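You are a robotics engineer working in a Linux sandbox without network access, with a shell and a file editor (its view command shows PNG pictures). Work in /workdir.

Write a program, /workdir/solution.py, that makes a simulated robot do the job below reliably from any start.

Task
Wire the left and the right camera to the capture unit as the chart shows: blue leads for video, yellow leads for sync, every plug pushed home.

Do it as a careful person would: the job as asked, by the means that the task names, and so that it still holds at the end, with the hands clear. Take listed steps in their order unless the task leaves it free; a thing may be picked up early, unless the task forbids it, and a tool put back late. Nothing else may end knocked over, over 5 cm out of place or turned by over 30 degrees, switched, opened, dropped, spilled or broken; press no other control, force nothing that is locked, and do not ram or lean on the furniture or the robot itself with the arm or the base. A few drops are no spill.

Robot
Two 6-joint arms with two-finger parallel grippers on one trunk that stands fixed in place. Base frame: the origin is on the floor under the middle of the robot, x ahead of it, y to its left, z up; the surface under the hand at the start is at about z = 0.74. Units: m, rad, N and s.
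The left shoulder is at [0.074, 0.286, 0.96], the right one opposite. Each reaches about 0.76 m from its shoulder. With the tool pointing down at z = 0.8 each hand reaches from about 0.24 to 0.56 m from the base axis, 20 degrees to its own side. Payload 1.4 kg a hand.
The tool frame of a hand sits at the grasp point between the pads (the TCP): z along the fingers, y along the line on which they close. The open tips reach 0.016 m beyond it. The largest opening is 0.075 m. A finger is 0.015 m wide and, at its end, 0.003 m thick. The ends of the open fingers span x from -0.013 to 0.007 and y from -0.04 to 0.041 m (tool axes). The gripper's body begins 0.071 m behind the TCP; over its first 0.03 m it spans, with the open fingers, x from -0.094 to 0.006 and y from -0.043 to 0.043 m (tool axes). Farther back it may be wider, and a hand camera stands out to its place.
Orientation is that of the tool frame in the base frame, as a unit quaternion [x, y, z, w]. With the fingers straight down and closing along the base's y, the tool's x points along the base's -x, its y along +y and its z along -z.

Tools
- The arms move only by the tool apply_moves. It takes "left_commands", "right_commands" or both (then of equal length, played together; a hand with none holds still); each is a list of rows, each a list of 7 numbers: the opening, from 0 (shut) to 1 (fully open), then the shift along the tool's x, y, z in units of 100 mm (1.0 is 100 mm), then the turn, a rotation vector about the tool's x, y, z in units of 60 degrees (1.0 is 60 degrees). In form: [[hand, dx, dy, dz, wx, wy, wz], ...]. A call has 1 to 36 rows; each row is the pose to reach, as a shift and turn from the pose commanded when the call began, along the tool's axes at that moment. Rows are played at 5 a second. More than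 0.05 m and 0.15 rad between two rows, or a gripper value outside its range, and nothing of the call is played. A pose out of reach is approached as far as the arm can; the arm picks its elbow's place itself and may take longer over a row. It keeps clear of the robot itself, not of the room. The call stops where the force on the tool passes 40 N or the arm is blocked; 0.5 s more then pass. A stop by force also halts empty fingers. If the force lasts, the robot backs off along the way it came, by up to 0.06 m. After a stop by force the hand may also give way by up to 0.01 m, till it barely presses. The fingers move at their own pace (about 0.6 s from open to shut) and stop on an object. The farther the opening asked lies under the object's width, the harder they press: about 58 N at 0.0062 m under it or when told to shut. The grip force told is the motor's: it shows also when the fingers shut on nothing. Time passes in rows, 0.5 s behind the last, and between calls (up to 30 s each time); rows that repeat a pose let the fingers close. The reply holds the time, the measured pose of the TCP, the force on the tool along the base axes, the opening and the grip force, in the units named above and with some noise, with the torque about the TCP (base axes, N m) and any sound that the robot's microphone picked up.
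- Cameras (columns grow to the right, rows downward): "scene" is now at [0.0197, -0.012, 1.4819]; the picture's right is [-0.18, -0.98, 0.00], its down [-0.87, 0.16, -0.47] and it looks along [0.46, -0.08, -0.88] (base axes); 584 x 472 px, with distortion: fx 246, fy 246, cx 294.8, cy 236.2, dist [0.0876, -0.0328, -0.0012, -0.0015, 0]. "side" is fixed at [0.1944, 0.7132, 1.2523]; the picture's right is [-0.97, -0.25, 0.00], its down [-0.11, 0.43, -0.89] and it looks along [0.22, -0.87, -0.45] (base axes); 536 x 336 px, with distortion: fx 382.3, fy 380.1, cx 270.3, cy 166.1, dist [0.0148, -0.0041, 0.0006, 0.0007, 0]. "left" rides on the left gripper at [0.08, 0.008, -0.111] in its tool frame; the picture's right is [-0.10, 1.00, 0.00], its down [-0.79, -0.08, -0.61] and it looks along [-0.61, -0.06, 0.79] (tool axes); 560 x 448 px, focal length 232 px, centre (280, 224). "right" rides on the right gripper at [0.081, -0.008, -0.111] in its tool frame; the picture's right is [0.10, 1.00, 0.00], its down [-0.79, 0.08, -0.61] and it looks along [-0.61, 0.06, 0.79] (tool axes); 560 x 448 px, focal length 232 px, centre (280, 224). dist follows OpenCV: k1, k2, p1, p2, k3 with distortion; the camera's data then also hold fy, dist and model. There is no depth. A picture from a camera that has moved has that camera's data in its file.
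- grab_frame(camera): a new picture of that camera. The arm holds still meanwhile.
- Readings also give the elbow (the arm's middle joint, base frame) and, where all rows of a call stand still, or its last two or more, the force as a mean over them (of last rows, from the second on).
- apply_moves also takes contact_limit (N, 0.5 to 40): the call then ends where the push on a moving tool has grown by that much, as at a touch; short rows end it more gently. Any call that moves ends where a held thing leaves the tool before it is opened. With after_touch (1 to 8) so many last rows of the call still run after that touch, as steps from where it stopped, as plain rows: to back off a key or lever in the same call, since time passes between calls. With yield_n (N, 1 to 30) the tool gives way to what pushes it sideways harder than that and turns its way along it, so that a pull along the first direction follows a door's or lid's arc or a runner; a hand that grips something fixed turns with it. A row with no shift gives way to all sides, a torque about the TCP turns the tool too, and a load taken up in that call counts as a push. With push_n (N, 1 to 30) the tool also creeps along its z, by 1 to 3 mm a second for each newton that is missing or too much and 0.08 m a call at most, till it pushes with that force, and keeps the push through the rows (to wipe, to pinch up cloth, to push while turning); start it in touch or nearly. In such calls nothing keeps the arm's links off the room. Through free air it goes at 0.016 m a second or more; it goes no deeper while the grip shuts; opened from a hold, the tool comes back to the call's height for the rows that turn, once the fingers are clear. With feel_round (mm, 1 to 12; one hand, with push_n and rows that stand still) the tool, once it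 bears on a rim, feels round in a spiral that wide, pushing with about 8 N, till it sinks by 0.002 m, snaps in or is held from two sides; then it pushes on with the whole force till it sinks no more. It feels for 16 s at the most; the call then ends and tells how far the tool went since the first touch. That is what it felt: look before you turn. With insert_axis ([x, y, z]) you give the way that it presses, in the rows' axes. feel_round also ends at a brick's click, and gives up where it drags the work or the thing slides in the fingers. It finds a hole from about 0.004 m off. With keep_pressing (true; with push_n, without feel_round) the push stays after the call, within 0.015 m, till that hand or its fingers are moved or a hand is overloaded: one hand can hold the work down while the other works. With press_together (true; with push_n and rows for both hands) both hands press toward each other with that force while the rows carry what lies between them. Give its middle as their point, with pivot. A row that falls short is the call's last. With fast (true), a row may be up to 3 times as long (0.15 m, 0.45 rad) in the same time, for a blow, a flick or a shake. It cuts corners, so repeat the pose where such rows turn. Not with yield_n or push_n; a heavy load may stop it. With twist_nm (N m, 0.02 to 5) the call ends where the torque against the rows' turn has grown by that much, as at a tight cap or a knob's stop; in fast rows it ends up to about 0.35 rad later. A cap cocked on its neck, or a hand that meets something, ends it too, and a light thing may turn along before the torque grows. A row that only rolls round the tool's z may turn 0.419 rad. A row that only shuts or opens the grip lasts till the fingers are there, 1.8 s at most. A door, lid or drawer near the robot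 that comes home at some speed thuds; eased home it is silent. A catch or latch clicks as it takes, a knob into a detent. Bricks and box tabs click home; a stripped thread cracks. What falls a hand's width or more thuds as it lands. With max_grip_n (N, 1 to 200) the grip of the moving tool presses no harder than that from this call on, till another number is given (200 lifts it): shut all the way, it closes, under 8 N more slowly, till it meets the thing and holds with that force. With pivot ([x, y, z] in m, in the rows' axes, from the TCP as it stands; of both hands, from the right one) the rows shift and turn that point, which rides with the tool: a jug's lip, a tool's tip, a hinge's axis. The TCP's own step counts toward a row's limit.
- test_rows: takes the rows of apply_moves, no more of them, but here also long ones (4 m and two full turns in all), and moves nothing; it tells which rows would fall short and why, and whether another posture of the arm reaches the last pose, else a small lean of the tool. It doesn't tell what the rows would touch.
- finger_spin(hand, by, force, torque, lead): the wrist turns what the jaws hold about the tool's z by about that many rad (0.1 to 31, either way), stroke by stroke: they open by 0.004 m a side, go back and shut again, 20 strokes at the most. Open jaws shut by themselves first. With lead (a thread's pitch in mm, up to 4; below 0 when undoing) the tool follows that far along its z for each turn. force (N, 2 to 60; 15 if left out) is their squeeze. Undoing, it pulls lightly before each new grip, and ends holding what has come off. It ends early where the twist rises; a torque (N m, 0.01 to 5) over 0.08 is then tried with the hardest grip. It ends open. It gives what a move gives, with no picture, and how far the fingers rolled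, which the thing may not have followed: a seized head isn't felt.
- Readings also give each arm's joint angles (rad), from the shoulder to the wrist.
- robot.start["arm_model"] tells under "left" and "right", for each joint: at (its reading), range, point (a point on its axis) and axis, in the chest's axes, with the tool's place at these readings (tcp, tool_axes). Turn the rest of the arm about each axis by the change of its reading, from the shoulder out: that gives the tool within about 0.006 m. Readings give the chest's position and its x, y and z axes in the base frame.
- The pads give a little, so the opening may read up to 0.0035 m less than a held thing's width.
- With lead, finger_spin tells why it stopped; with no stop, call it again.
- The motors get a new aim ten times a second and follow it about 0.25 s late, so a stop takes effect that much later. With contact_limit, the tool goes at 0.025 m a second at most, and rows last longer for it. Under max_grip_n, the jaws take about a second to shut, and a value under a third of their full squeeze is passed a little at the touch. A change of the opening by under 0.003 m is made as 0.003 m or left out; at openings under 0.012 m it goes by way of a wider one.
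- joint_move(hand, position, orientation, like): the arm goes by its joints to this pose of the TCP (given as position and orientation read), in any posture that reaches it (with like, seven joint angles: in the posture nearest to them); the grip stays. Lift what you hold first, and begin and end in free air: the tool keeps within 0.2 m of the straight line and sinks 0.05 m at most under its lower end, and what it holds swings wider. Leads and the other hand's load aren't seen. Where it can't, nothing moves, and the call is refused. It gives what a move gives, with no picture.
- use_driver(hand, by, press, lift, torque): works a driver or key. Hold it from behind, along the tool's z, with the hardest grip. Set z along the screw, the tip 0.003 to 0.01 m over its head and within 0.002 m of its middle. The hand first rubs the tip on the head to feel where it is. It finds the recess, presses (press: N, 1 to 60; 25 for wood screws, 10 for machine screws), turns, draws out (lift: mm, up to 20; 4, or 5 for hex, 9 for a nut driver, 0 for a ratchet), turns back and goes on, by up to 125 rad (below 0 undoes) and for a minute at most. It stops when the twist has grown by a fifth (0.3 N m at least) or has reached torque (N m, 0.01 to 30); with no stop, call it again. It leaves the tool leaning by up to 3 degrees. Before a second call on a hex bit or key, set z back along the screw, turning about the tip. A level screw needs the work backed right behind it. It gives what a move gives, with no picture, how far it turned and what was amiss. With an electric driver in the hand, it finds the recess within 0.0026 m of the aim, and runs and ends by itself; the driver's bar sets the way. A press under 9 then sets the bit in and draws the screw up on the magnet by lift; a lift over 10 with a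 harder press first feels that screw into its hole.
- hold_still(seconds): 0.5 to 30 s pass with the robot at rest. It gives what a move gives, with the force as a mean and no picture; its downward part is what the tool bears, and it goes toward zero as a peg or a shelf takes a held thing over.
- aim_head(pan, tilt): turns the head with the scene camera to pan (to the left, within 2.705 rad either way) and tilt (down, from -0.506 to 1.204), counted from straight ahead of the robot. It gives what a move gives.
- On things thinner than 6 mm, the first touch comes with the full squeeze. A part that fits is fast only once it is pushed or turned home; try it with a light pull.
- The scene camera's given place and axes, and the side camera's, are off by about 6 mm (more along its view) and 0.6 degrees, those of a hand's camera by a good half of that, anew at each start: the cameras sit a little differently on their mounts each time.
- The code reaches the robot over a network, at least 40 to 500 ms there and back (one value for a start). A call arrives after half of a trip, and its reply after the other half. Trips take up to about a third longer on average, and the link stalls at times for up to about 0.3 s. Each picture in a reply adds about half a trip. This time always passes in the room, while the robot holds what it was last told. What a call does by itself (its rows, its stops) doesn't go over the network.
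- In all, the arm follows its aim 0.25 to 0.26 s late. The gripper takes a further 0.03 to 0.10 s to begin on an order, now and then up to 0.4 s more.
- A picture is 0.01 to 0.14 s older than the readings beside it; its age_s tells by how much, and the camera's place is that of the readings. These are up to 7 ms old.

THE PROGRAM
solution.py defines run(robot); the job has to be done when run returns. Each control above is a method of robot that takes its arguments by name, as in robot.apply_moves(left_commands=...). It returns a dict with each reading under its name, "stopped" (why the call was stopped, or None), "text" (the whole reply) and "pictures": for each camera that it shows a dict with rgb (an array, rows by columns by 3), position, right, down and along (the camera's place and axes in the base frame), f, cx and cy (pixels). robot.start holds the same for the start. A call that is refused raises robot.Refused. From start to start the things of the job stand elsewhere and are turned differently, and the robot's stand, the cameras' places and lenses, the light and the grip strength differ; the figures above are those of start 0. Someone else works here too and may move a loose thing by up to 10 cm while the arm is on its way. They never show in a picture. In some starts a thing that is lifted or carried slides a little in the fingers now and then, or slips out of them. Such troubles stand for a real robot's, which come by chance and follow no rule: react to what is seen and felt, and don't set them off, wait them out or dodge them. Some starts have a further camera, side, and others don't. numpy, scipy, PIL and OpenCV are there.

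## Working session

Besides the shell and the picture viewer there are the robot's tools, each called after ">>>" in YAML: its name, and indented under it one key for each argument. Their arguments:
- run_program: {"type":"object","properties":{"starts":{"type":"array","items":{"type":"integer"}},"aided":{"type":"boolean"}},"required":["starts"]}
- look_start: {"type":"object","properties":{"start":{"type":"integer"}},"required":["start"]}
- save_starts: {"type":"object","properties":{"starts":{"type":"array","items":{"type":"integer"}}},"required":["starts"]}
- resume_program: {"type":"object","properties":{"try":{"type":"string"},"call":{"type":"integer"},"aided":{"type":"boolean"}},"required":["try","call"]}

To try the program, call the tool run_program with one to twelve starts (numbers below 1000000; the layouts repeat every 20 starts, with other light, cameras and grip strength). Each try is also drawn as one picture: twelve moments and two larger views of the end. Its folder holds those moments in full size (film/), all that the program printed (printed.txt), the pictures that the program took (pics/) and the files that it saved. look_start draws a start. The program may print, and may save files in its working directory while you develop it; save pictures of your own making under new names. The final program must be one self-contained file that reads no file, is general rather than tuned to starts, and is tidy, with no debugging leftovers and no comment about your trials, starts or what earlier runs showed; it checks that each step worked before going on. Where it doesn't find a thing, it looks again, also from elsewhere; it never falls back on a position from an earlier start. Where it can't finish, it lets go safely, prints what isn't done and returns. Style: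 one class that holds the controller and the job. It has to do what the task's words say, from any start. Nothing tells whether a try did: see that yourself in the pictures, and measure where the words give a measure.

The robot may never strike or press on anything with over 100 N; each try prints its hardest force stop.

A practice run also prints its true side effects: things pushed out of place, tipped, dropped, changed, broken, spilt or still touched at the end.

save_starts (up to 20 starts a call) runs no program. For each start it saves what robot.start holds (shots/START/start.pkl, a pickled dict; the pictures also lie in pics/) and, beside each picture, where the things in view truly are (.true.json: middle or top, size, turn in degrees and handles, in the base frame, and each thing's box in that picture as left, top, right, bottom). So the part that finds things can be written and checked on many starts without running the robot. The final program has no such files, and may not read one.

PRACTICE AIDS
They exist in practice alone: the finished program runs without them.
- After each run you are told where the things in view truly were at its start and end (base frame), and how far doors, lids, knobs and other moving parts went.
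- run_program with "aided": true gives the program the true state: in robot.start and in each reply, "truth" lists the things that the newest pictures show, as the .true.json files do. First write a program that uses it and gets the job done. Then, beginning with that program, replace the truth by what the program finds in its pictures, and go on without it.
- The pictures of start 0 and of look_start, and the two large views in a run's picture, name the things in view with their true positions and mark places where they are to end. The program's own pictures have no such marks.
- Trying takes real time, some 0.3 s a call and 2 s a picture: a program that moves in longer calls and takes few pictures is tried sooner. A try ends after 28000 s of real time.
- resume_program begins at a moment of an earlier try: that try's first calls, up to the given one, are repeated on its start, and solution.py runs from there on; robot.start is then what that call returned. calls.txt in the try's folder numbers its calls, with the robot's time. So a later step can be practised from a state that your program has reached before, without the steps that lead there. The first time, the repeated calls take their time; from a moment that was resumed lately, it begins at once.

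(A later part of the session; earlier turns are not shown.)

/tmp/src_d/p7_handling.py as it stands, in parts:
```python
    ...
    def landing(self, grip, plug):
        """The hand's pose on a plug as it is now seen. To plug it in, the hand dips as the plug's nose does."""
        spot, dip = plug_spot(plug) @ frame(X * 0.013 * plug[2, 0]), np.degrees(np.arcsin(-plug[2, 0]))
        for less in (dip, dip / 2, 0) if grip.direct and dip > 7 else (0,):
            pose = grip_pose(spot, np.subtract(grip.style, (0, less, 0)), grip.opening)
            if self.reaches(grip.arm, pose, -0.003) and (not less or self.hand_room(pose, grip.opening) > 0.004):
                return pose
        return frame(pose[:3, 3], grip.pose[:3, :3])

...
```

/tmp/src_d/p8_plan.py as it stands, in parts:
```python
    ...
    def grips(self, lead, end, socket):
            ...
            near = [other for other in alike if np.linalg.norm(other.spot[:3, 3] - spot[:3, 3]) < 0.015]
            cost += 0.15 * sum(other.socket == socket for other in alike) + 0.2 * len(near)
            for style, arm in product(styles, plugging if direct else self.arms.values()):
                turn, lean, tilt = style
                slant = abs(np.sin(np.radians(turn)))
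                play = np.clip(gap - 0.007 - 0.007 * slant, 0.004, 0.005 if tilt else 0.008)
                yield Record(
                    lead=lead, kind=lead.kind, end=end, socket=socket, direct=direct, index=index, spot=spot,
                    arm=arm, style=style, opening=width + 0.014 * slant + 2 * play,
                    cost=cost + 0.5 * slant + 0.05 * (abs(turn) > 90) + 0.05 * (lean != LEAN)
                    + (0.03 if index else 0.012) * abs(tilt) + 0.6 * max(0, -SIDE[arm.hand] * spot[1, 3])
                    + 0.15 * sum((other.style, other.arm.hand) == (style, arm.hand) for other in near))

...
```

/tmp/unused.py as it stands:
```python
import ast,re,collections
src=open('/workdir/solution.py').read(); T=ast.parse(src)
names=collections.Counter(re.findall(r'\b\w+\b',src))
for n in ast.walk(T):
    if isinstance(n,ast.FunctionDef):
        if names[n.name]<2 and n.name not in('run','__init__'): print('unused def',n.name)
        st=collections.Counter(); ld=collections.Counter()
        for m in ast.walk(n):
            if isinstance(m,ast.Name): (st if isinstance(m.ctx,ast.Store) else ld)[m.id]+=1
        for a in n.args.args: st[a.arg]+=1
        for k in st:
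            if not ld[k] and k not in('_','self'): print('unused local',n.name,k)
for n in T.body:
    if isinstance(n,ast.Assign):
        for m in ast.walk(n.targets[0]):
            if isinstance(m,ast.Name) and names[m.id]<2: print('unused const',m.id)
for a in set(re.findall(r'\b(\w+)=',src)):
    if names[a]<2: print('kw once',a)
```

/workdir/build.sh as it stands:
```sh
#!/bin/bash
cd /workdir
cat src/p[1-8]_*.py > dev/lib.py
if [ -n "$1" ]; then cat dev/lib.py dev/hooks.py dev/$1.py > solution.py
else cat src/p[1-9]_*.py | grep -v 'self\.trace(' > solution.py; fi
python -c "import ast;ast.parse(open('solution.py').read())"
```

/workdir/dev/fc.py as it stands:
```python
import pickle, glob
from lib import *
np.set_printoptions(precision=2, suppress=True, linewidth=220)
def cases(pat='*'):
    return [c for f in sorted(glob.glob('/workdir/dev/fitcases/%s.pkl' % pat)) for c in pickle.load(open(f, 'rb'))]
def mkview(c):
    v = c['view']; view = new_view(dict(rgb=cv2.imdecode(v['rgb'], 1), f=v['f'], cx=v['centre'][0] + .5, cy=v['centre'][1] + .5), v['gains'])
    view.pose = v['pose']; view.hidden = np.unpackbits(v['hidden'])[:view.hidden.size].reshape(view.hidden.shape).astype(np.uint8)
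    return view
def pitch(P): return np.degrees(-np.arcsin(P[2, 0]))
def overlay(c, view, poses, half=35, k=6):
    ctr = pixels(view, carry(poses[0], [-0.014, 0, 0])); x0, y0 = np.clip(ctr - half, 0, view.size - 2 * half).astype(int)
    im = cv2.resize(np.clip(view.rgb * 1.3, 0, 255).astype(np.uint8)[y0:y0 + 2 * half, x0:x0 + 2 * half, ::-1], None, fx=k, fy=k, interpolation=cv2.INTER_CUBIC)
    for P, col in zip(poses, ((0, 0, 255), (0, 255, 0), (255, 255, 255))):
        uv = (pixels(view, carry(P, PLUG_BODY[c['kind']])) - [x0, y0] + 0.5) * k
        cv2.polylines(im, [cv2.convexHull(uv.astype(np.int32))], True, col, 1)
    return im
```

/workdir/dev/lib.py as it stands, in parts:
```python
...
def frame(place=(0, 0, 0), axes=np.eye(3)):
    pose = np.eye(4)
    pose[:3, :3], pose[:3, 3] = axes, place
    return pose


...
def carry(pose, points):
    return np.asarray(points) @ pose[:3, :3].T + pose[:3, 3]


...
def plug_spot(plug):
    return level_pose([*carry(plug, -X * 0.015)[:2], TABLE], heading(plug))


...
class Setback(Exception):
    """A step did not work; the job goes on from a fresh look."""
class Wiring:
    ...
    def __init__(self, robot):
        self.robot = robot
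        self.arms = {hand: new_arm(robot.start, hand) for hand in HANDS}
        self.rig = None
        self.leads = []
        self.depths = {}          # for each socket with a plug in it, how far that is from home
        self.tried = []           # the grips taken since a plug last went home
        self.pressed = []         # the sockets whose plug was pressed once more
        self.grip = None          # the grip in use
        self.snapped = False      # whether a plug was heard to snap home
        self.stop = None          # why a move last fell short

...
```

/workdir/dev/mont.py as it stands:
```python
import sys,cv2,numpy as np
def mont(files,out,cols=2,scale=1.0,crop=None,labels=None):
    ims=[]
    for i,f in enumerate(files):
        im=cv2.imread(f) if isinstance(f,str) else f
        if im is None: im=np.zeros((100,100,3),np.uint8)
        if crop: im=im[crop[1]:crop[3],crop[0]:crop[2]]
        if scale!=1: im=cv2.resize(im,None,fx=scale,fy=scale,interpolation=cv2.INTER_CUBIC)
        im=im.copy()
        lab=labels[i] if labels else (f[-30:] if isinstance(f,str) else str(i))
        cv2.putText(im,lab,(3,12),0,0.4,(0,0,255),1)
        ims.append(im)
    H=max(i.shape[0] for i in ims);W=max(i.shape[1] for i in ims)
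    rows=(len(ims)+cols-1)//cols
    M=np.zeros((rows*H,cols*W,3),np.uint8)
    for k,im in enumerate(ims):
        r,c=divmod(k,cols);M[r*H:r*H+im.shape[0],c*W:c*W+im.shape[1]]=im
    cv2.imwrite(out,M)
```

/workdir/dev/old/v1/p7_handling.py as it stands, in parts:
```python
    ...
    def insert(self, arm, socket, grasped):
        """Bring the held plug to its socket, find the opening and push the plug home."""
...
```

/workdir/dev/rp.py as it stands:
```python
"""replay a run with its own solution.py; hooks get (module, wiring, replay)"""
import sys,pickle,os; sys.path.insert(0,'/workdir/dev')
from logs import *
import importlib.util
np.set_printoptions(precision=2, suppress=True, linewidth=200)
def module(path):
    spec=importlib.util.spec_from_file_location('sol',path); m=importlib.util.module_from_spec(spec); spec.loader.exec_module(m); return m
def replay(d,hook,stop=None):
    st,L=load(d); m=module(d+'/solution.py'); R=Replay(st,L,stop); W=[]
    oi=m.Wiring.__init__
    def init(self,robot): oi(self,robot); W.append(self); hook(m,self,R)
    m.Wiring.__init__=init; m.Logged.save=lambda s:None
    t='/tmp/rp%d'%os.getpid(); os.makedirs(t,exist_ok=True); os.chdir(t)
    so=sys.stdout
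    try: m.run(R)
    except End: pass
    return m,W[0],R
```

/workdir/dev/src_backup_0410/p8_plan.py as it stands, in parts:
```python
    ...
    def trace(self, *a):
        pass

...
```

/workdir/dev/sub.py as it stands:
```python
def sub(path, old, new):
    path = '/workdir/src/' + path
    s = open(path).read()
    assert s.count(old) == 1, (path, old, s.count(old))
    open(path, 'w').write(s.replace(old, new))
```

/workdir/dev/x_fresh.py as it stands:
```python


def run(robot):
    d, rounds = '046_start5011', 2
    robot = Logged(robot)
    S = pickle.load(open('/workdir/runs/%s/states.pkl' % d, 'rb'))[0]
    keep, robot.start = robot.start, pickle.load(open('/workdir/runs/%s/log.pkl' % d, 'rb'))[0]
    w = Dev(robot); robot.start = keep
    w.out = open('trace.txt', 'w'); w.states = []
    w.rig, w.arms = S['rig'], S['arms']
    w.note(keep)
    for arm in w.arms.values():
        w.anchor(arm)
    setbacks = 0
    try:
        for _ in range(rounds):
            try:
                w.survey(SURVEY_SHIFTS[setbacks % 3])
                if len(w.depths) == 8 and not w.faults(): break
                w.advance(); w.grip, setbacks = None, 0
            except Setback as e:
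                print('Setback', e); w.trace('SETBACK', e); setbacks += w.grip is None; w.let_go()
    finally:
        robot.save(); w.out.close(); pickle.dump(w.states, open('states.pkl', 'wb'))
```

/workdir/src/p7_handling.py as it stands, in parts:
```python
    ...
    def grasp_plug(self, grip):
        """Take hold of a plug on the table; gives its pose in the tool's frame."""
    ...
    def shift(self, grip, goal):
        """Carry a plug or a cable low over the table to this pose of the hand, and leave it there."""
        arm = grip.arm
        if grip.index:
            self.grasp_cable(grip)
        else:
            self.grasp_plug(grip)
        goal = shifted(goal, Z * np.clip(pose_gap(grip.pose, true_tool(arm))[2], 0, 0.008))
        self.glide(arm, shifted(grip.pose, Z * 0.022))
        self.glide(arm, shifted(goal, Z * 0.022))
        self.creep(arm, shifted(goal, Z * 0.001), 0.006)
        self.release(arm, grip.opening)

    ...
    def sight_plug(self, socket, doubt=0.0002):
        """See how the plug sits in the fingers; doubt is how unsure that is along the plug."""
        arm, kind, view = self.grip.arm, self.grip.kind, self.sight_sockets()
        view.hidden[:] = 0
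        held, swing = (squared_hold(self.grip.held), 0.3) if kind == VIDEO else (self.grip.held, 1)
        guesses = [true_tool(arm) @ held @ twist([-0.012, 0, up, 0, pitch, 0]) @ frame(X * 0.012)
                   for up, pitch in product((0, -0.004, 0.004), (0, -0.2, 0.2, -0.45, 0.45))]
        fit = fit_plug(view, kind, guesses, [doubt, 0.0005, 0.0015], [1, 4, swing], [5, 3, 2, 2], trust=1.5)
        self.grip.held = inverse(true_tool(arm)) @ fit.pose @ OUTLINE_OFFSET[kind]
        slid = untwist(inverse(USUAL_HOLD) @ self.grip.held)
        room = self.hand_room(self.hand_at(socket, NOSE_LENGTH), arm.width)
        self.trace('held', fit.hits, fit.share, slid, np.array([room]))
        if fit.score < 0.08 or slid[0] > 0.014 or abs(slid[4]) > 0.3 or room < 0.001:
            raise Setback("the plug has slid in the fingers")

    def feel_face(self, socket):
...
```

```bash
cd /workdir && cat runs/049_start5011/trace.txt | cut -c1-200; cd dev; python dumpfits.py 49 5011 | tail -1; cat > t63.py <<'E'
from fc import *
from mont import mont
ims=[];labs=[]
for c in cases('049_*'):
    v=mkview(c); ims.append(overlay(c,v,[c['plug'],c['fit']],35,5)); labs.append('%s %d %d %.2f'%(c['what'],c['c'],c['hits'],c['share']))
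    t=c['truth']; print(c['c'],t and (np.array(t['centre'])*1000,t['yaw'],t['tilt']),carry(c['plug'],-X*.0125)*1000,pitch(c['plug']),carry(c['fit'],-X*.0125)*1000,pitch(c['fit']), np.degrees(np.arccos(-c['tool'][2,2])))
mont(ims,'/workdir/view/a.png',4,1.0,labels=labs)
E
python t63.py
```

```text
10 SURVEY 0 0 c3 by70 pS | 0 c-42 by70 pp | 1 c36 by15 pS | 1 c3 by15 pp [-0.3 -0.5]
10 PLUG IN -0.7 ('unit', 'right', 0) right (0, 35, 0) 0.0312 [435.4 -21.6 747. ] 48.0
14 hover 51 0.7083 [  -1.1    1.7    3.3   22.5 -119.   -33. ]
15 touch 0.003 [-3.1 -2.2  0.  -8.3 15.3 -0.6] [-5.  -5.  14.3]
17 down 47 0.746 [-8.4  0.9 -0.1] -9.0819 False
19 touch 0.003 [ 2.3  0.1  0.5  3.6 -4.1 -5.4] [-2.3 -4.   4.4]
20 down 42 0.6667 [14.  -2.3  0.6] -9.7148 False
22 touch 0.003 [-1.7  0.2 -0.4  4.   2.2  2. ] [-1.5 -1.9  5. ]
23 down 41 0.6613 [-11.8   2.2  -0.4] -12.0546 False
24 SETBACK the fingers do not land beside the plug
35 SURVEY 1 0 c-1 by67 pS | 0 c-42 by67 pp | 1 c36 by14 pS | 1 c3 by14 pp [-0.5 -0.4]
35 PLUG IN -0.33 ('unit', 'right', 0) left (0, 35, 0) 0.0312 [435.4 -21.6 747. ] 48.0
39 hover 60 0.9231 [ -5.   -0.8   0.9  -3.4 -30.3 -67.4]
40 touch 0.003 [ 2.1  1.  -0.4  1.9 -3.1  5.5] [0.1 0.4 2. ]
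41 down 45 0.6522 [ 0.5 -0.3 -0.4] 0.0 False
42 shut 0.015
44 held 60 0.8333 [  -3.7   -0.3    2.9   16.7 -245.     1.5] [0.]
45 SETBACK the plug has slid in the fingers
5011 7 50 50
14 (array([416., -32., 751.]), -46.0, 104) [427.   -30.89 747.  ] -0.0 [424.74 -30.23 748.8 ] -6.794902270992331 34.50183078323169
17 (array([416., -32., 751.]), -46.0, 104) [424.81 -30.15 748.84] -6.794902270992331 [427.43 -27.7  748.55] -9.081866275620895 40.80612948362031
20 (array([416., -32., 751.]), -46.0, 104) [423.01 -32.52 749.47] -9.081866275620895 [421.55 -33.32 749.95] -9.714846476319119 43.314900432559504
23 (array([416., -32., 751.]), -46.0, 104) [423.69 -30.92 749.64] -9.714846476319119 [426.83 -28.09 748.75] -12.054611106823122 43.07822228161605
39 (array([416., -32., 751.]), -46.0, 104) [427.   -30.89 747.  ] -0.0 [423.67 -34.57 747.5 ] -1.7390974084464854 34.8786636245118
41 (array([416., -32., 751.]), -46.0, 104) [425.42 -32.92 746.62] -1.7390974084464854 [424.84 -34.24 747.76] -4.6891639564068734 35.204528402647554
44 (array([415., -80., 809.]), -90.0, 99) [430.59 -83.46 807.69] -0.013447288459865552 [428.67 -83.73 807.3 ] -8.76232062841518 30.534014292771918
```

View /workdir/view/a.png

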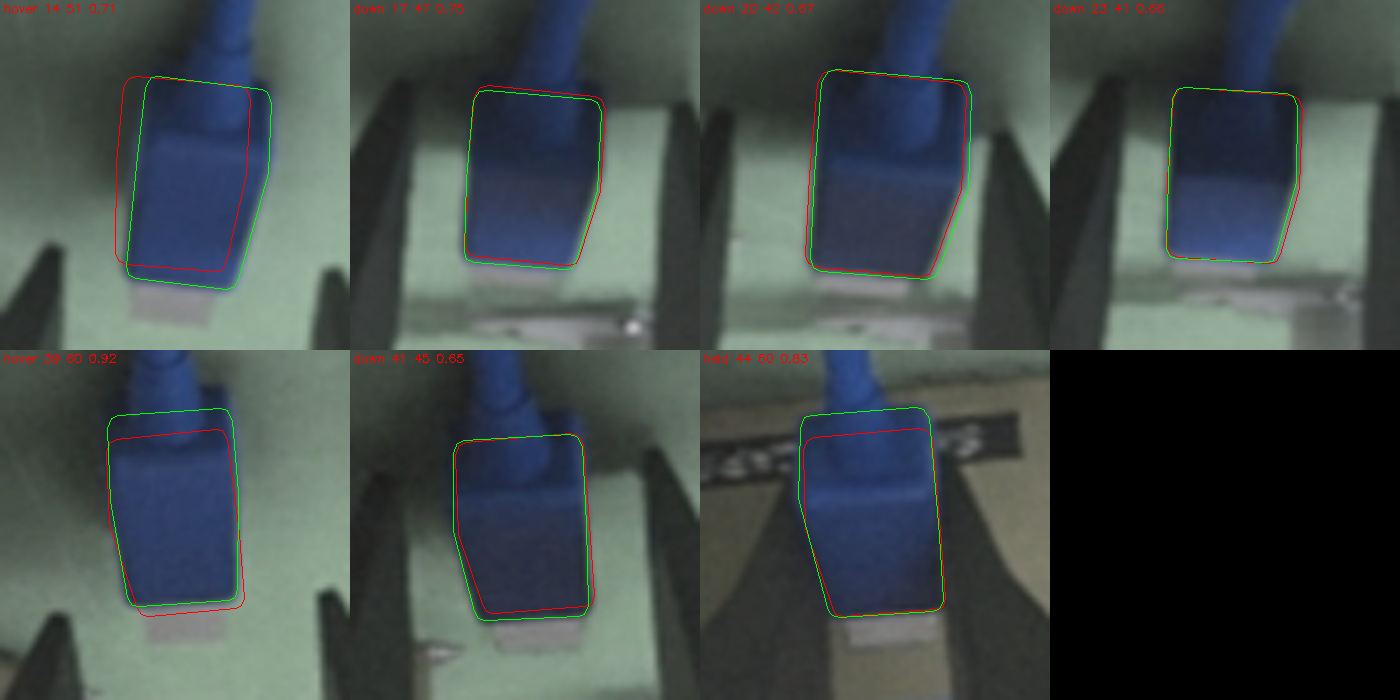

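```bash
cd /workdir && cp dev/src_d/*.py src/ && python - <<'E'
import glob,re
import numpy as np
rows=[]
for f in sorted(glob.glob('runs/03[3-9]*/trace.txt')+glob.glob('runs/02[89]*/trace.txt')+glob.glob('runs/04*/trace.txt')):
    cur=None
    for l in open(f):
        if 'PLUG IN' in l or 'SURVEY' in l:
            if cur and cur['h']: rows.append(cur)
            cur=dict(f=f.split('/')[1],h=[],out='ok',l=l.split()[0],push=0) if 'PLUG IN' in l else None
        elif cur and ' held ' in l:
            v=[float(x) for x in re.findall(r'-?\d+\.?\d*',l.split('held')[1])]
            cur['h'].append(v)
        elif cur and ' push ' in l: cur['push']+=1
        elif cur and 'SETBACK' in l: cur['out']=l.split('SETBACK')[1].strip()
print(len(rows))
x=np.array([r['h'][min(1,len(r['h'])-1)][2] for r in rows]); print(np.percentile(x,[0,1,5,50,95,99,100]))
for r,xx in zip(rows,x):
    if xx>5.5 or r['out']!='ok': print(r['f'],r['l'],len(r['h']),r['h'][min(1,len(r['h'])-1)][2:],r['push'],r['out'])
E
```

```text
404Traceback (most recent call last):
  File "<stdin>", line 16, in <module>
IndexError: list index out of range
```

```bash
cd /workdir && cat > dev/t64.py <<'E'
import glob,re
import numpy as np
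rows=[]
for f in sorted(glob.glob('/workdir/runs/03[3-9]*/trace.txt')+glob.glob('/workdir/runs/02[89]*/trace.txt')+glob.glob('/workdir/runs/04*/trace.txt')):
    cur=None
    for l in open(f):
        if 'PLUG IN' in l or 'SURVEY' in l:
            if cur and cur['h']: rows.append(cur)
            cur=dict(f=f.split('/')[3],h=[],out='ok',l=l.split()[0],push=0) if 'PLUG IN' in l else None
        elif cur and ' held ' in l:
            v=[float(x) for x in re.findall(r'-?\d+\.?\d*',l.split('held')[1])]
            if len(v)>=8: cur['h'].append(v)
        elif cur and ' push ' in l: cur['push']+=1
        elif cur and 'SETBACK' in l: cur['out']=l.split('SETBACK')[1].strip()
print(len(rows))
x=np.array([r['h'][min(1,len(r['h'])-1)][2] for r in rows]); print(np.percentile(x,[0,1,5,50,95,99,100]))
for r,xx in zip(rows,x):
    if (xx>5 or r['out']!='ok') and '2016' not in r['f']: print(r['f'],r['l'],len(r['h']),r['h'][min(1,len(r['h'])-1)][2:],r['push'],r['out'])
E
python dev/t64.py
```

```text
402
[-8.2   -2.9   -2.195  0.2    5.195  7.499 13.6  ]
028_start33 26 2 [0.1, -0.0, -4.4, -20.0, 52.7, 3.4, -4.4, -0.0, -2.0, -20.4, -341.9, -0.3, 0.0] 0 the plug has slid in the fingers
029_start40 192 11 [4.9, 0.1, -0.1, -0.5, -211.5, -0.4, 5.0] 8 the plug does not go into the left video socket of the unit
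029_start41 125 2 [-2.7, 0.2, -1.6, 5.8, -176.6, 6.2, 0.0] 0 the plug has slid in the fingers
029_start43 55 2 [6.7, 0.3, -1.5, -2.9, -49.4, -6.8, 12.1] 2 ok
029_start44 110 1 [-2.0, 0.7, -12.5, 1.4, 670.4, 8.5, 15.1] 0 the plug has slid in the fingers
029_start44 345 2 [6.0, 0.5, -1.8, -1.0, 50.3, -2.0, 14.8] 3 ok
029_start45 26 2 [7.5, 0.0, 0.8, -0.7, -19.7, -7.5, 13.9] 4 ok
029_start45 60 2 [5.1, -0.1, -1.8, 0.7, 36.3, -13.9, 13.2] 2 ok
029_start48 177 2 [1.6, 0.1, -0.7, 10.1, -263.1, -4.0, 0.0] 0 the plug has slid in the fingers
033_start54 235 2 [5.7, 0.3, -1.6, 3.7, -27.1, 0.3, 12.3] 5 ok
033_start55 90 2 [5.2, 0.3, -1.2, 6.0, -1.2, -2.2, 12.2] 2 ok
033_start60 262 2 [5.3, -0.1, -2.9, 7.8, -5.8, -0.6, 12.2] 2 ok
033_start62 201 3 [-0.7, 0.1, -2.2, 2.6, 20.9, -3.7, 7.1] 1 the plug has slid in the fingers
033_start63 112 2 [7.4, 0.5, -0.3, 11.6, -2.5, -0.8, 13.9] 2 ok
034_start64 165 2 [6.9, 0.1, -1.3, -0.8, -27.8, -16.1, 13.2] 2 ok
034_start64 225 2 [8.2, -0.5, -2.2, -1.7, 28.2, -26.2, 16.2] 2 ok
034_start64 256 2 [5.1, -0.3, -2.1, -1.2, 18.4, -16.9, 12.6] 2 ok
034_start65 54 2 [5.4, -0.3, -0.8, -0.3, 35.7, -21.6, 13.2] 3 ok
034_start66 268 3 [8.2, -0.2, -1.4, -1.3, 26.4, -18.0, 16.1] 3 ok
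034_start66 305 2 [5.6, 0.1, -2.6, -3.7, 5.7, -19.8, 12.6] 3 ok
034_start67 138 4 [13.5, -0.0, 5.1, -6.6, -274.1, 1.4, 9.6] 2 the plug has slid in the fingers
034_start67 178 3 [13.6, 0.0, -0.7, 2.9, -51.2, 0.7, 18.3] 3 ok
034_start67 279 2 [6.1, -0.1, -0.5, 1.0, 96.1, -17.2, 15.0] 6 ok
034_start69 89 2 [6.4, 0.4, 3.3, -4.0, -161.6, -5.2, 8.7] 2 ok
034_start69 232 2 [6.7, -0.2, 3.1, 0.4, -1.7, -24.9, 13.5] 6 ok
034_start77 90 2 [6.1, -0.1, -1.2, 1.3, 115.2, 8.0, 16.8] 6 ok
034_start89 132 2 [5.5, -0.1, -1.5, -1.8, 42.5, -18.0, 13.8] 3 ok
034_start97 85 1 [-2.1, -0.5, -9.5, -0.4, 345.4, -3.5, 12.3] 0 the plug has slid in the fingers
034_start97 235 2 [5.9, 0.3, -1.7, -2.8, -23.7, -11.7, 12.0] 2 ok
034_start97 293 2 [6.8, 0.3, -0.8, 10.0, 23.4, -4.3, 14.0] 2 ok
046_start5011 89 2 [5.1, -0.2, -2.1, -1.1, 52.6, -23.1, 13.9] 3 ok
048_start5011 10 1 [-4.1, 0.2, 3.1, 4.1, -278.9, -1.1, 0.0] 0 the plug has slid in the fingers
048_start5011 40 1 [-1.2, -0.3, 2.1, -4.4, -232.0, -1.2, 0.0] 0 the plug has slid in the fingers
048_start5011 85 2 [-3.1, 0.2, 2.8, 7.7, -144.6, -0.8, 0.0] 0 the plug has slid in the fingers
```

```bash
cd /workdir && python - <<'E'
import sys; sys.path.insert(0,'dev')
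from sub import sub
sub('p7_handling.py','''        spot, dip = plug_spot(plug) @ frame(X * 0.013 * plug[2, 0]), np.degrees(np.arcsin(-plug[2, 0]))
''','''        back = 0.007 if grip.direct and grip.socket in self.cramped else 0.0
        spot, dip = plug_spot(plug) @ frame(X * (0.013 * plug[2, 0] - back)), np.degrees(np.arcsin(-plug[2, 0]))
''')
sub('p7_handling.py','''        if fit.score < 0.08 or slid[0] > 0.014 or abs(slid[4]) > 0.3 or room < 0.001:
            raise Setback("the plug has slid in the fingers")
''','''        if fit.score < 0.08:
            raise Setback("the plug cannot be made out in the fingers")
        if room < 0.001:
            self.cramped.add(socket)
            raise Setback("as the plug sits in the fingers, they would touch the device before it is home")
        if slid[0] > 0.014 or abs(slid[4]) > 0.3:
            raise Setback("the plug has slid in the fingers")
''')
import glob
p6=glob.glob('src/p6*')[0].split('/')[1]
sub(p6,'''        self.grip = None          # the grip in use
''','''        self.cramped = set()      # the sockets whose plug has to be taken farther back, to leave the fingers room
        self.grip = None          # the grip in use
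''')
E
diff -r dev/src_d src; sed -i "s/'046_start5011', 2/'046_start5011', 3/" dev/x_fresh.py; ./build.sh x_fresh
```

```text
diff -r dev/src_d/p6_motion.py src/p6_motion.py
37a38
>         self.cramped = set()      # the sockets whose plug has to be taken farther back, to leave the fingers room
diff -r dev/src_d/p7_handling.py src/p7_handling.py
29c29,30
<         spot, dip = plug_spot(plug) @ frame(X * 0.013 * plug[2, 0]), np.degrees(np.arcsin(-plug[2, 0]))
---
>         back = 0.007 if grip.direct and grip.socket in self.cramped else 0.0
>         spot, dip = plug_spot(plug) @ frame(X * (0.013 * plug[2, 0] - back)), np.degrees(np.arcsin(-plug[2, 0]))
185c186,191
<         if fit.score < 0.08 or slid[0] > 0.014 or abs(slid[4]) > 0.3 or room < 0.001:
---
>         if fit.score < 0.08:
>             raise Setback("the plug cannot be made out in the fingers")
>         if room < 0.001:
>             self.cramped.add(socket)
>             raise Setback("as the plug sits in the fingers, they would touch the device before it is home")
>         if slid[0] > 0.014 or abs(slid[4]) > 0.3:
```

>>> resume_program:
  try: "045_start5011"
  call: 165
  aided: true

```text
start 5011: the program ran to its end; ended at 572 s after 87 calls; force stops 0; side effects: none; picture: runs/050_start5011/film.png
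truly, at the start (base frame, m): video lead middle [0.233, -0.178, 0.743]; video plug middle [0.223, 0.07, 0.747], turned 2.0 degrees; video plug middle [0.244, -0.426, 0.747], turned -178.0 degrees; sync lead middle [0.393, -0.031, 0.743]; sync plug middle [0.418, 0.228, 0.747], turned 1.0 degrees; sync plug middle [0.369, -0.292, 0.747], turned 175.0 degrees; video lead middle [0.426, -0.183, 0.743]; video plug middle [0.477, 0.059, 0.747], turned -8.0 degrees; video plug middle [0.362, -0.421, 0.747], turned 169.0 degrees; sync lead middle [0.391, -0.036, 0.745]; sync plug middle [0.357, 0.222, 0.747], turned 3.0 degrees; sync plug middle [0.438, -0.293, 0.748], turned -171.0 degrees
truly, at the end (base frame, m): video lead middle [0.233, -0.178, 0.743]; video plug middle [0.223, 0.07, 0.747], turned 2.0 degrees; video plug middle [0.244, -0.426, 0.747], turned -178.0 degrees; sync lead middle [0.334, -0.037, 0.756]; sync plug middle [0.473, 0.112, 0.8], turned -90.0 degrees; video lead middle [0.342, -0.192, 0.758]; video plug middle [0.408, -0.003, 0.75], turned -55.0 degrees; video plug middle [0.472, -0.332, 0.8], turned -90.0 degrees; sync lead middle [0.301, -0.065, 0.745]; sync plug middle [0.352, 0.178, 0.747], turned -28.0 degrees; sync plug middle [0.388, -0.289, 0.748], turned -137.0 degrees; wiring chart middle [0.736, -0.154, 0.873], turned -94.0 degrees
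Setback as the plug sits in the fingers, they would touch the device before it is home
Setback as the plug sits in the fingers, they would touch the device before it is home
```

```bash
cd /workdir && cat runs/050_start5011/trace.txt | cut -c1-200; cd dev; python dumpfits.py 50 5011 | tail -1; sed -i "s/049_/050_/" t63.py; python t63.py
```

```text
10 SURVEY 0 0 c2 by89 pS | 0 c-42 by89 pp | 1 c35 by14 pS | 1 c3 by14 pp [-0.3 -0.5]
10 PLUG IN -0.7 ('unit', 'right', 0) right (0, 35, 0) 0.0312 [435.4 -21.6 747. ] 48.0
14 hover 51 0.7183 [  2.    1.5   1.6  41.  -89.9 -55.6]
15 touch 0.003 [ 0.3 -3.3  0.3  0.1  3.7  1. ] [-5.3 -6.5  8.3]
16 down 38 0.8261 [-7.9 -2.5  0.3]
18 touch 0.003 [ 1.4 -0.7 -0.1  4.2 -6.  -2.2] [-4.7 -3.3  2. ]
19 down 53 0.7681 [13.7 -0.  -0.1]
21 touch 0.003 [ 0.7 -0.2 -0.2 -2.5  0.1  1.3] [ 1.1 -1.   6. ]
22 down 38 0.6333 [-4.7  1.2 -0.2]
23 shut 0.015
25 held 38 0.6333 [  5.3   0.1   3.9 -12.2 -43.2   0.1] [9.6]
26 feel 0.008 [6.2] [-5.6 -3.   0.2]
27 feel 0.016 [10.6] [-4.4 -1.2  0.7]
28 face [9.7]
31 held 37 0.5139 [  -4.6   -0.     7.3  -15.9 -193.3    0.3] [0.]
32 SETBACK as the plug sits in the fingers, they would touch the device before it is home
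45 SURVEY 1 0 c-0 by66 pS | 0 c-42 by66 pp | 1 c36 by17 pS | 1 c3 by17 pp [-0.4 -0.4]
45 PLUG IN -0.33 ('unit', 'right', 0) left (0, 35, 0) 0.0312 [436.4 -20.6 747. ] 42.0
49 hover 55 0.8333 [ -6.4   0.1   0.5 -13.9 -30.  -21.2]
50 touch 0.003 [ 1.7  3.3 -0.1  4.7  3.2  8.2] [-0.6  1.9  4.3]
51 down 45 0.6716 [ 1.4  2.6 -0.1]
52 shut 0.015
54 held 54 0.7941 [   3.    -0.4    3.    -8.2 -243.2    0.2] [2.1]
55 feel 0.008 [5.] [-7.2  7.2 -0.4]
56 feel 0.016 [5.8] [-8.3  6.  -1.1]
57 face [4.2]
60 held 51 0.75 [  -1.7    0.2    4.5   -3.4 -200.3   -0. ] [0.]
61 SETBACK as the plug sits in the fingers, they would touch the device before it is home
74 SURVEY 2 0 c0 by61 pS | 0 c-42 by61 pp | 1 c1 by20 pp | 1 c34 by20 pS [-0.4 -0.5]
74 SHIFT 0.0 ('unit', 'right', 0) right 0 (0, 35, 0) 0.0312 [431.3 -25.8 747. ] 36.0 [   3.1   30.3    0.    -0.    -0.  -261.8]
78 hover 61 0.8841 [   1.     2.4    2.4   19.  -112.1   29.3]
79 touch 0.003 [ 0.6 -1.   2.  -6.4 -0.  -5.6] [-4.4 -4.1  7.1]
80 down 37 0.5286 [-1.4 -0.9  2. ]
81 shut 0.015
5011 12 87 87
14 (array([416., -32., 751.]), -46.0, 104) [427.   -30.89 747.  ] -0.0 [426.71 -27.84 747.46] -5.079175486328874 34.88705682170777
16 (array([416., -32., 751.]), -46.0, 104) [428.34 -25.89 745.89] -5.079175486328874 [433.08 -21.17 748.54] 10.476075832286982 34.8533305369842
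19 (array([416., -32., 751.]), -46.0, 104) [431.76 -22.62 749.27] 10.476075832286982 [426.95 -27.61 748.76] 11.438249000102177 24.938260507525687
22 (array([416., -32., 751.]), -46.0, 104) [426.42 -28.19 749.48] 11.438249000102177 [428.55 -26.33 747.92] 10.820786751746168 23.458467730764063
25 (array([409., -89., 803.]), -88.0, 115) [425.4  -92.31 803.15] 0.5683049066676793 [425.44 -92.18 802.99] -0.3858516041015902 33.721898786352746
31 (array([447., -84., 791.]), -88.0, 114) [454.02 -87.73 794.8 ] 0.38102652025613293 [454.14 -87.76 793.47] -7.417460411877378 32.146149543371266
49 (array([415., -29., 751.]), -49.0, 104) [427.11 -29.   747.  ] -0.0 [422.16 -33.02 747.1 ] -1.729357992288521 35.06395048385871
51 (array([415., -29., 751.]), -49.0, 104) [423.03 -32.34 746.62] -1.729357992288521 [422.97 -33.45 747.28] -9.591582384043765 35.041519467228
54 (array([414., -79., 812.]), -90.0, 94) [427.61 -82.48 809.77] 0.06297947965550107 [427.41 -82.84 809.91] -3.5215100365760916 25.399236459568055
60 (array([447., -85., 798.]), -90.0, 89) [455.84 -88.71 797.99] 0.14295702618160852 [455.91 -88.54 798.68] 3.399585690485787 20.925383722945888
78 (array([409., -32., 750.]), -52.0, 100) [421.21 -33.12 747.  ] -0.0 [420.87 -30.81 748.01] -6.439442313798021 34.69830143993501
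80 (array([409., -32., 750.]), -52.0, 100) [421.52 -30.3  745.6 ] -6.439442313798021 [421.52 -30.63 746.52] -8.926595455654 34.77811823095276
```

View /workdir/view/a.png

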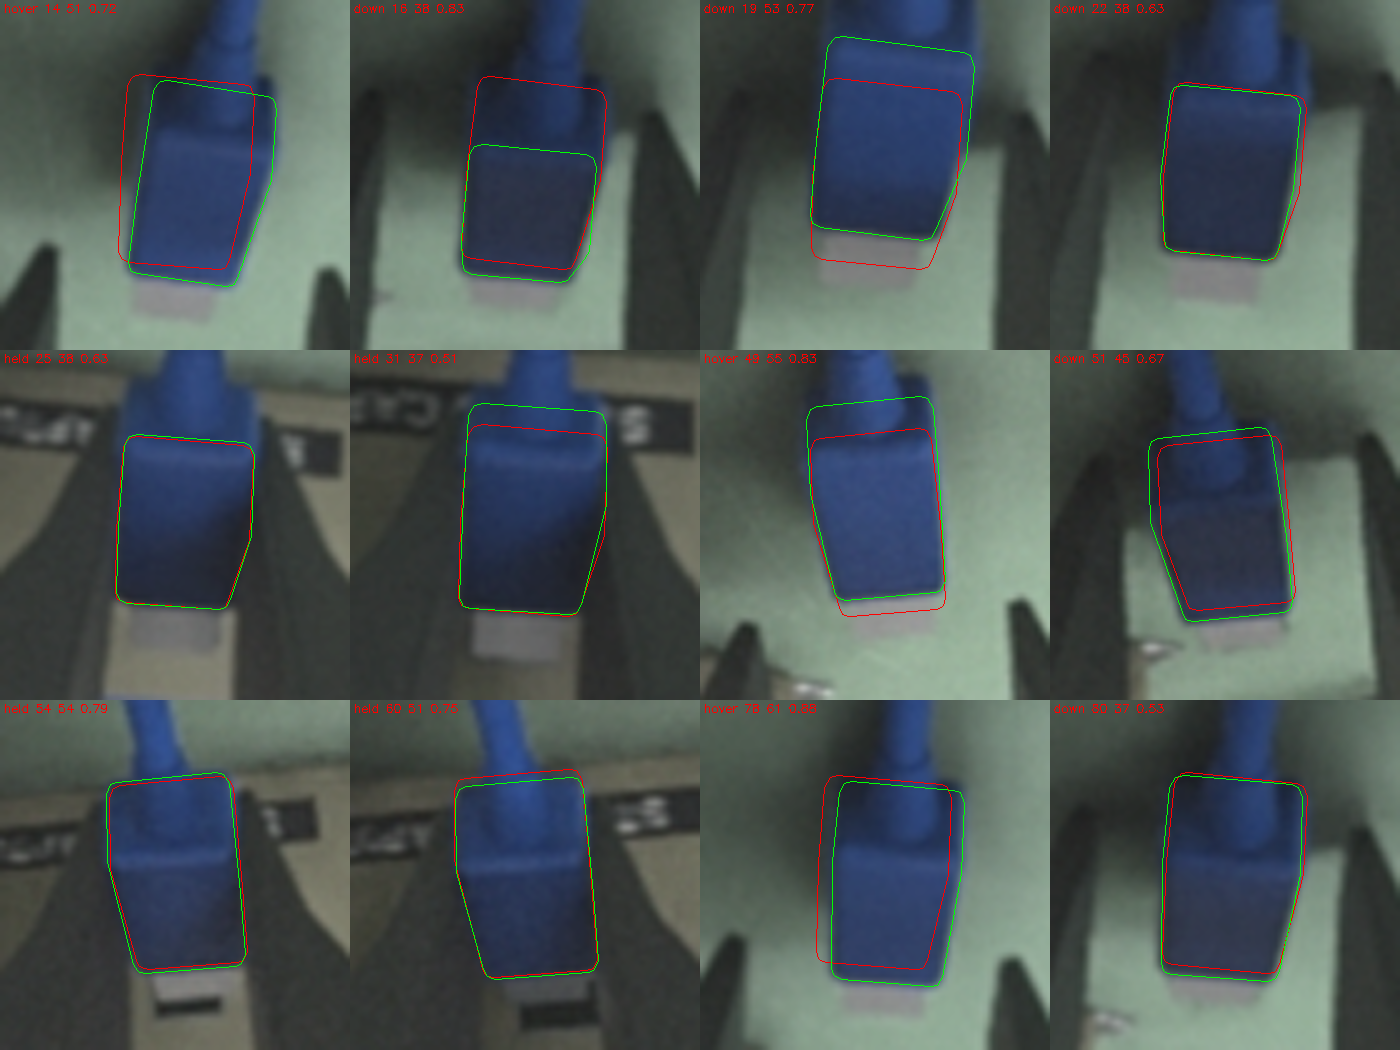

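```bash
cd /workdir && python - <<'E'
import sys; sys.path.insert(0,'dev')
from sub import sub
sub('p7_handling.py','''        back = 0.007 if grip.direct and grip.socket in self.cramped else 0.0
        spot, dip = plug_spot(plug) @ frame(X * (0.013 * plug[2, 0] - back)), np.degrees(np.arcsin(-plug[2, 0]))
''','''        spot, dip = plug_spot(plug) @ frame(X * (0.013 * plug[2, 0] - grip.back)), np.degrees(np.arcsin(-plug[2, 0]))
''')
sub('p7_handling.py','''            self.cramped.add(socket)
''','''            self.farther_back[socket] = min(self.grip.back + 0.009, 0.014)
''')
sub('p7_handling.py','''        arm = grip.arm
        grip.held = self.grasp_plug(grip)
''','''        arm, grip.back = grip.arm, self.farther_back.pop(socket, 0.0)
        grip.held = self.grasp_plug(grip)
''')
sub('p6_motion.py','''        self.cramped = set()      # the sockets whose plug has to be taken farther back, to leave the fingers room
''','''        self.farther_back = {}    # for a socket, how far behind the usual place its plug is to be taken next
''')
sub('p8_plan.py','''                    arm=arm, style=style, opening=width + 0.014 * slant + 2 * play,
''','''                    arm=arm, style=style, opening=width + 0.014 * slant + 2 * play, back=0.0,
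''')
E
diff -r dev/src_d src; sed -i "s/'046_start5011', 3/'046_start5011', 4/" dev/x_fresh.py; ./build.sh x_fresh
```

```text
diff -r dev/src_d/p6_motion.py src/p6_motion.py
37a38
>         self.farther_back = {}    # for a socket, how far behind the usual place its plug is to be taken next
diff -r dev/src_d/p7_handling.py src/p7_handling.py
29c29
<         spot, dip = plug_spot(plug) @ frame(X * 0.013 * plug[2, 0]), np.degrees(np.arcsin(-plug[2, 0]))
---
>         spot, dip = plug_spot(plug) @ frame(X * (0.013 * plug[2, 0] - grip.back)), np.degrees(np.arcsin(-plug[2, 0]))
185c185,190
<         if fit.score < 0.08 or slid[0] > 0.014 or abs(slid[4]) > 0.3 or room < 0.001:
---
>         if fit.score < 0.08:
>             raise Setback("the plug cannot be made out in the fingers")
>         if room < 0.001:
>             self.farther_back[socket] = min(self.grip.back + 0.009, 0.014)
>             raise Setback("as the plug sits in the fingers, they would touch the device before it is home")
>         if slid[0] > 0.014 or abs(slid[4]) > 0.3:
234c239
<         arm = grip.arm
---
>         arm, grip.back = grip.arm, self.farther_back.pop(socket, 0.0)
diff -r dev/src_d/p8_plan.py src/p8_plan.py
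76c76
<                     arm=arm, style=style, opening=width + 0.014 * slant + 2 * play,
---
>                     arm=arm, style=style, opening=width + 0.014 * slant + 2 * play, back=0.0,
```

>>> resume_program:
  try: "045_start5011"
  call: 165
  aided: true

```text
start 5011: the program ran to its end; ended at 635 s after 114 calls; force stops 0; side effects: none; picture: runs/051_start5011/film.png
truly, at the start (base frame, m): video lead middle [0.233, -0.178, 0.743]; video plug middle [0.223, 0.07, 0.747], turned 2.0 degrees; video plug middle [0.244, -0.426, 0.747], turned -178.0 degrees; sync lead middle [0.393, -0.031, 0.743]; sync plug middle [0.418, 0.228, 0.747], turned 1.0 degrees; sync plug middle [0.369, -0.292, 0.747], turned 175.0 degrees; video lead middle [0.426, -0.183, 0.743]; video plug middle [0.477, 0.059, 0.747], turned -8.0 degrees; video plug middle [0.362, -0.421, 0.747], turned 169.0 degrees; sync lead middle [0.391, -0.036, 0.745]; sync plug middle [0.357, 0.222, 0.747], turned 3.0 degrees; sync plug middle [0.438, -0.293, 0.748], turned -171.0 degrees
truly, at the end (base frame, m): video lead middle [0.233, -0.178, 0.743]; video plug middle [0.223, 0.07, 0.747], turned 2.0 degrees; video plug middle [0.244, -0.426, 0.747], turned -178.0 degrees; sync lead middle [0.352, -0.012, 0.765]; sync plug middle [0.473, 0.112, 0.8], turned -90.0 degrees; sync plug middle [0.473, -0.136, 0.795], turned -89.0 degrees; video lead middle [0.361, -0.203, 0.768]; video plug middle [0.472, -0.084, 0.795], turned -90.0 degrees; video plug middle [0.472, -0.332, 0.8], turned -90.0 degrees; sync lead middle [0.338, -0.052, 0.756]; sync plug middle [0.334, 0.199, 0.747], turned 161.0 degrees; sync plug middle [0.384, -0.302, 0.747], turned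 4.0 degrees; wiring chart middle [0.736, -0.154, 0.873], turned -94.0 degrees
Setback as the plug sits in the fingers, they would touch the device before it is home
```

```bash
cd /workdir && cat runs/051_start5011/trace.txt | cut -c1-200
```

```text
10 SURVEY 0 0 c3 by65 pS | 0 c-42 by65 pp | 1 c36 by16 pS | 1 c3 by16 pp [-0.4 -0.4]
10 PLUG IN -0.7 ('unit', 'right', 0) right (0, 35, 0) 0.0312 [435.4 -21.6 747. ] 48.0
14 hover 54 0.75 [  -1.5    1.1    3.3   27.3 -140.9  -55.5]
15 touch 0.003 [ 0.4 -2.9  0.2 -0.8  5.3 -0.6] [-0.4 -3.1  9.6]
17 down 44 0.6471 [-10.8  -3.1   0.2]
19 touch 0.003 [ 0.1 -2.7  0.4 -4.1  4.1 -6.8] [-5.6 -4.4  5. ]
20 down 46 0.6053 [8.5 0.1 0.4]
22 touch 0.003 [-0.5 -0.9 -0.3 -2.5  3.1  2. ] [-0.8 -2.3  7. ]
23 down 41 0.5541 [-3.8  0.5 -0.3]
24 shut 0.015
26 held 52 0.6933 [  -2.7    0.     2.8   -6.7 -285.3   -0.7] [0.]
27 SETBACK as the plug sits in the fingers, they would touch the device before it is home
40 SURVEY 1 0 c-2 by62 pS | 0 c-42 by62 pp | 1 c3 by19 pp | 1 c15 by19 pS [-0.3 -0.5]
40 PLUG IN -0.33 ('unit', 'right', 0) left (0, 35, 0) 0.0312 [432.4 -18.6 747. ] 42.0
44 hover 63 0.9 [ -6.8   0.    1.7  -2.4 -90.5 -15.3]
45 touch 0.003 [ 1.8  1.7 -0.2 -2.9  1.   7.3] [-1.   2.3  5. ]
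46 down 44 0.6875 [-2.6  1.2 -0.2]
47 shut 0.015
49 held 59 0.9219 [   9.5   -0.4    1.5  -10.8 -221.3   -0.2] [8.2]
50 feel 0.008 [6.4] [-6.1  7.1 -0.9]
51 feel 0.016 [7.2] [-8.1  7.3 -1.3]
52 face [6.]
55 held 47 0.7344 [   3.     0.2    3.4    0.9 -162.2   -1. ] [3.3]
56 stroke [0.  0.5] [ 0.4  1.1 -3.8  9.3 11.  -4.3]
57 push 8 [ 7.9  0.3 -0.5  1.7  1.8 -1.8] False
58 push 20 [13.4  0.3 -0.5  4.7  0.6 -4.4] True
69 SURVEY 2 0 c-42 by95 pp | 0 c17 by95 SS | 1 c9 by18 pp | 1 c11 by18 pS [-0.5  0.  -0.5]
69 SHIFT 0.9 ('unit', 'left', 1) right 0 (0, 35, 0) 0.0204 [ 373.  -288.1  747. ] -60.0 [ 49.8  28.4   0.   -0.   -0.  261.8]
73 hover 36 0.9474 [  3.6  -2.8   0.6  -3.9 249.8   2.8]
74 touch 0.003 [-0.2  0.3  6.8 -1.5 -2.1 -2.8] [-5.7  1.8 16.7]
76 down 23 0.92 [6.7 2.5 6.8]
77 shut 0.0125
91 SURVEY 3 0 c-42 by104 pp | 0 c16 by104 SS | 1 c11 by46 pS | 1 c-30 by46 pp [-0.4  0.  -0.2]
91 PLUG IN -0.45 ('unit', 'left', 1) right (0, 35, 0) 0.0204 [ 428.4 -257.4  747. ] -42.0
95 hover 53 1.0 [-4.4 -0.3  2.4 -1.5 70.9  5.4]
96 touch 0.003 [  0.6  -1.7   3.2 -18.6  -6.2  -2.2] [-2.6 -0.8  8.4]
97 down 34 1.0 [ 4.1 -1.2  3.3]
99 touch 0.003 [-1.3 -1.   0.1 -3.9 -1.1  6.3] [-1.6  0.1  6.5]
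100 down 35 0.9722 [-1.9 -0.6  0.1]
101 shut 0.0123
103 held 32 0.7111 [  3.1  -0.2  -1.1  -1.1  75.2 -19.2] [12.4]
104 feel 0.008 [-3.3] [-6.6 -1.4  1.2]
105 face [-3.8]
108 held 33 0.7674 [  6.9  -0.   -2.1  -2.4  56.1 -16.7] [15.6]
109 stroke [0.  0.5] [ 2.  -0.2  0.1 -1.2  6.4  2.9]
110 push 8 [ 7.7 -0.1 -0.  -0.6  3.1  2.4] False
111 push 20 [13.9  0.1 -0.3  0.2  0.1  1. ] True
```

```bash
cd /workdir && ./build.sh && awk 'length>120' solution.py; python /tmp/unused.py; grep -n "trace\|pickle\|open(" solution.py; cp solution.py dev/final_candidate_e.py; md5sum solution.py; diff dev/final_candidate_d.py solution.py
```

```text
kw once endpoint
kw once returnPoints
kw once reverse
kw once indexing
kw once initial
kw once keepdims
kw once orientation
kw once return_index
kw once distance_upper_bound
kw once like
32:    return axis * np.arctan2(sine, (np.trace(matrix) - 1) / 2) / max(sine, 1e-12)
1049:        blur = view.f * np.sqrt(np.trace(covariance[:3, :3]) / 0.2 ** 2 + np.trace(covariance[3:, 3:]))
4e143c78c72e46f65945f26e1e8eb416  solution.py
882a883
>         self.farther_back = {}    # for a socket, how far behind the usual place its plug is to be taken next
1149c1150
<         spot, dip = plug_spot(plug) @ frame(X * 0.013 * plug[2, 0]), np.degrees(np.arcsin(-plug[2, 0]))
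---
>         spot, dip = plug_spot(plug) @ frame(X * (0.013 * plug[2, 0] - grip.back)), np.degrees(np.arcsin(-plug[2, 0]))
1297c1298,1303
<         if fit.score < 0.08 or slid[0] > 0.014 or abs(slid[4]) > 0.3 or room < 0.001:
---
>         if fit.score < 0.08:
>             raise Setback("the plug cannot be made out in the fingers")
>         if room < 0.001:
>             self.farther_back[socket] = min(self.grip.back + 0.009, 0.014)
>             raise Setback("as the plug sits in the fingers, they would touch the device before it is home")
>         if slid[0] > 0.014 or abs(slid[4]) > 0.3:
1343c1349
<         arm = grip.arm
---
>         arm, grip.back = grip.arm, self.farther_back.pop(socket, 0.0)
1465c1471
<                     arm=arm, style=style, opening=width + 0.014 * slant + 2 * play,
---
>                     arm=arm, style=style, opening=width + 0.014 * slant + 2 * play, back=0.0,
```

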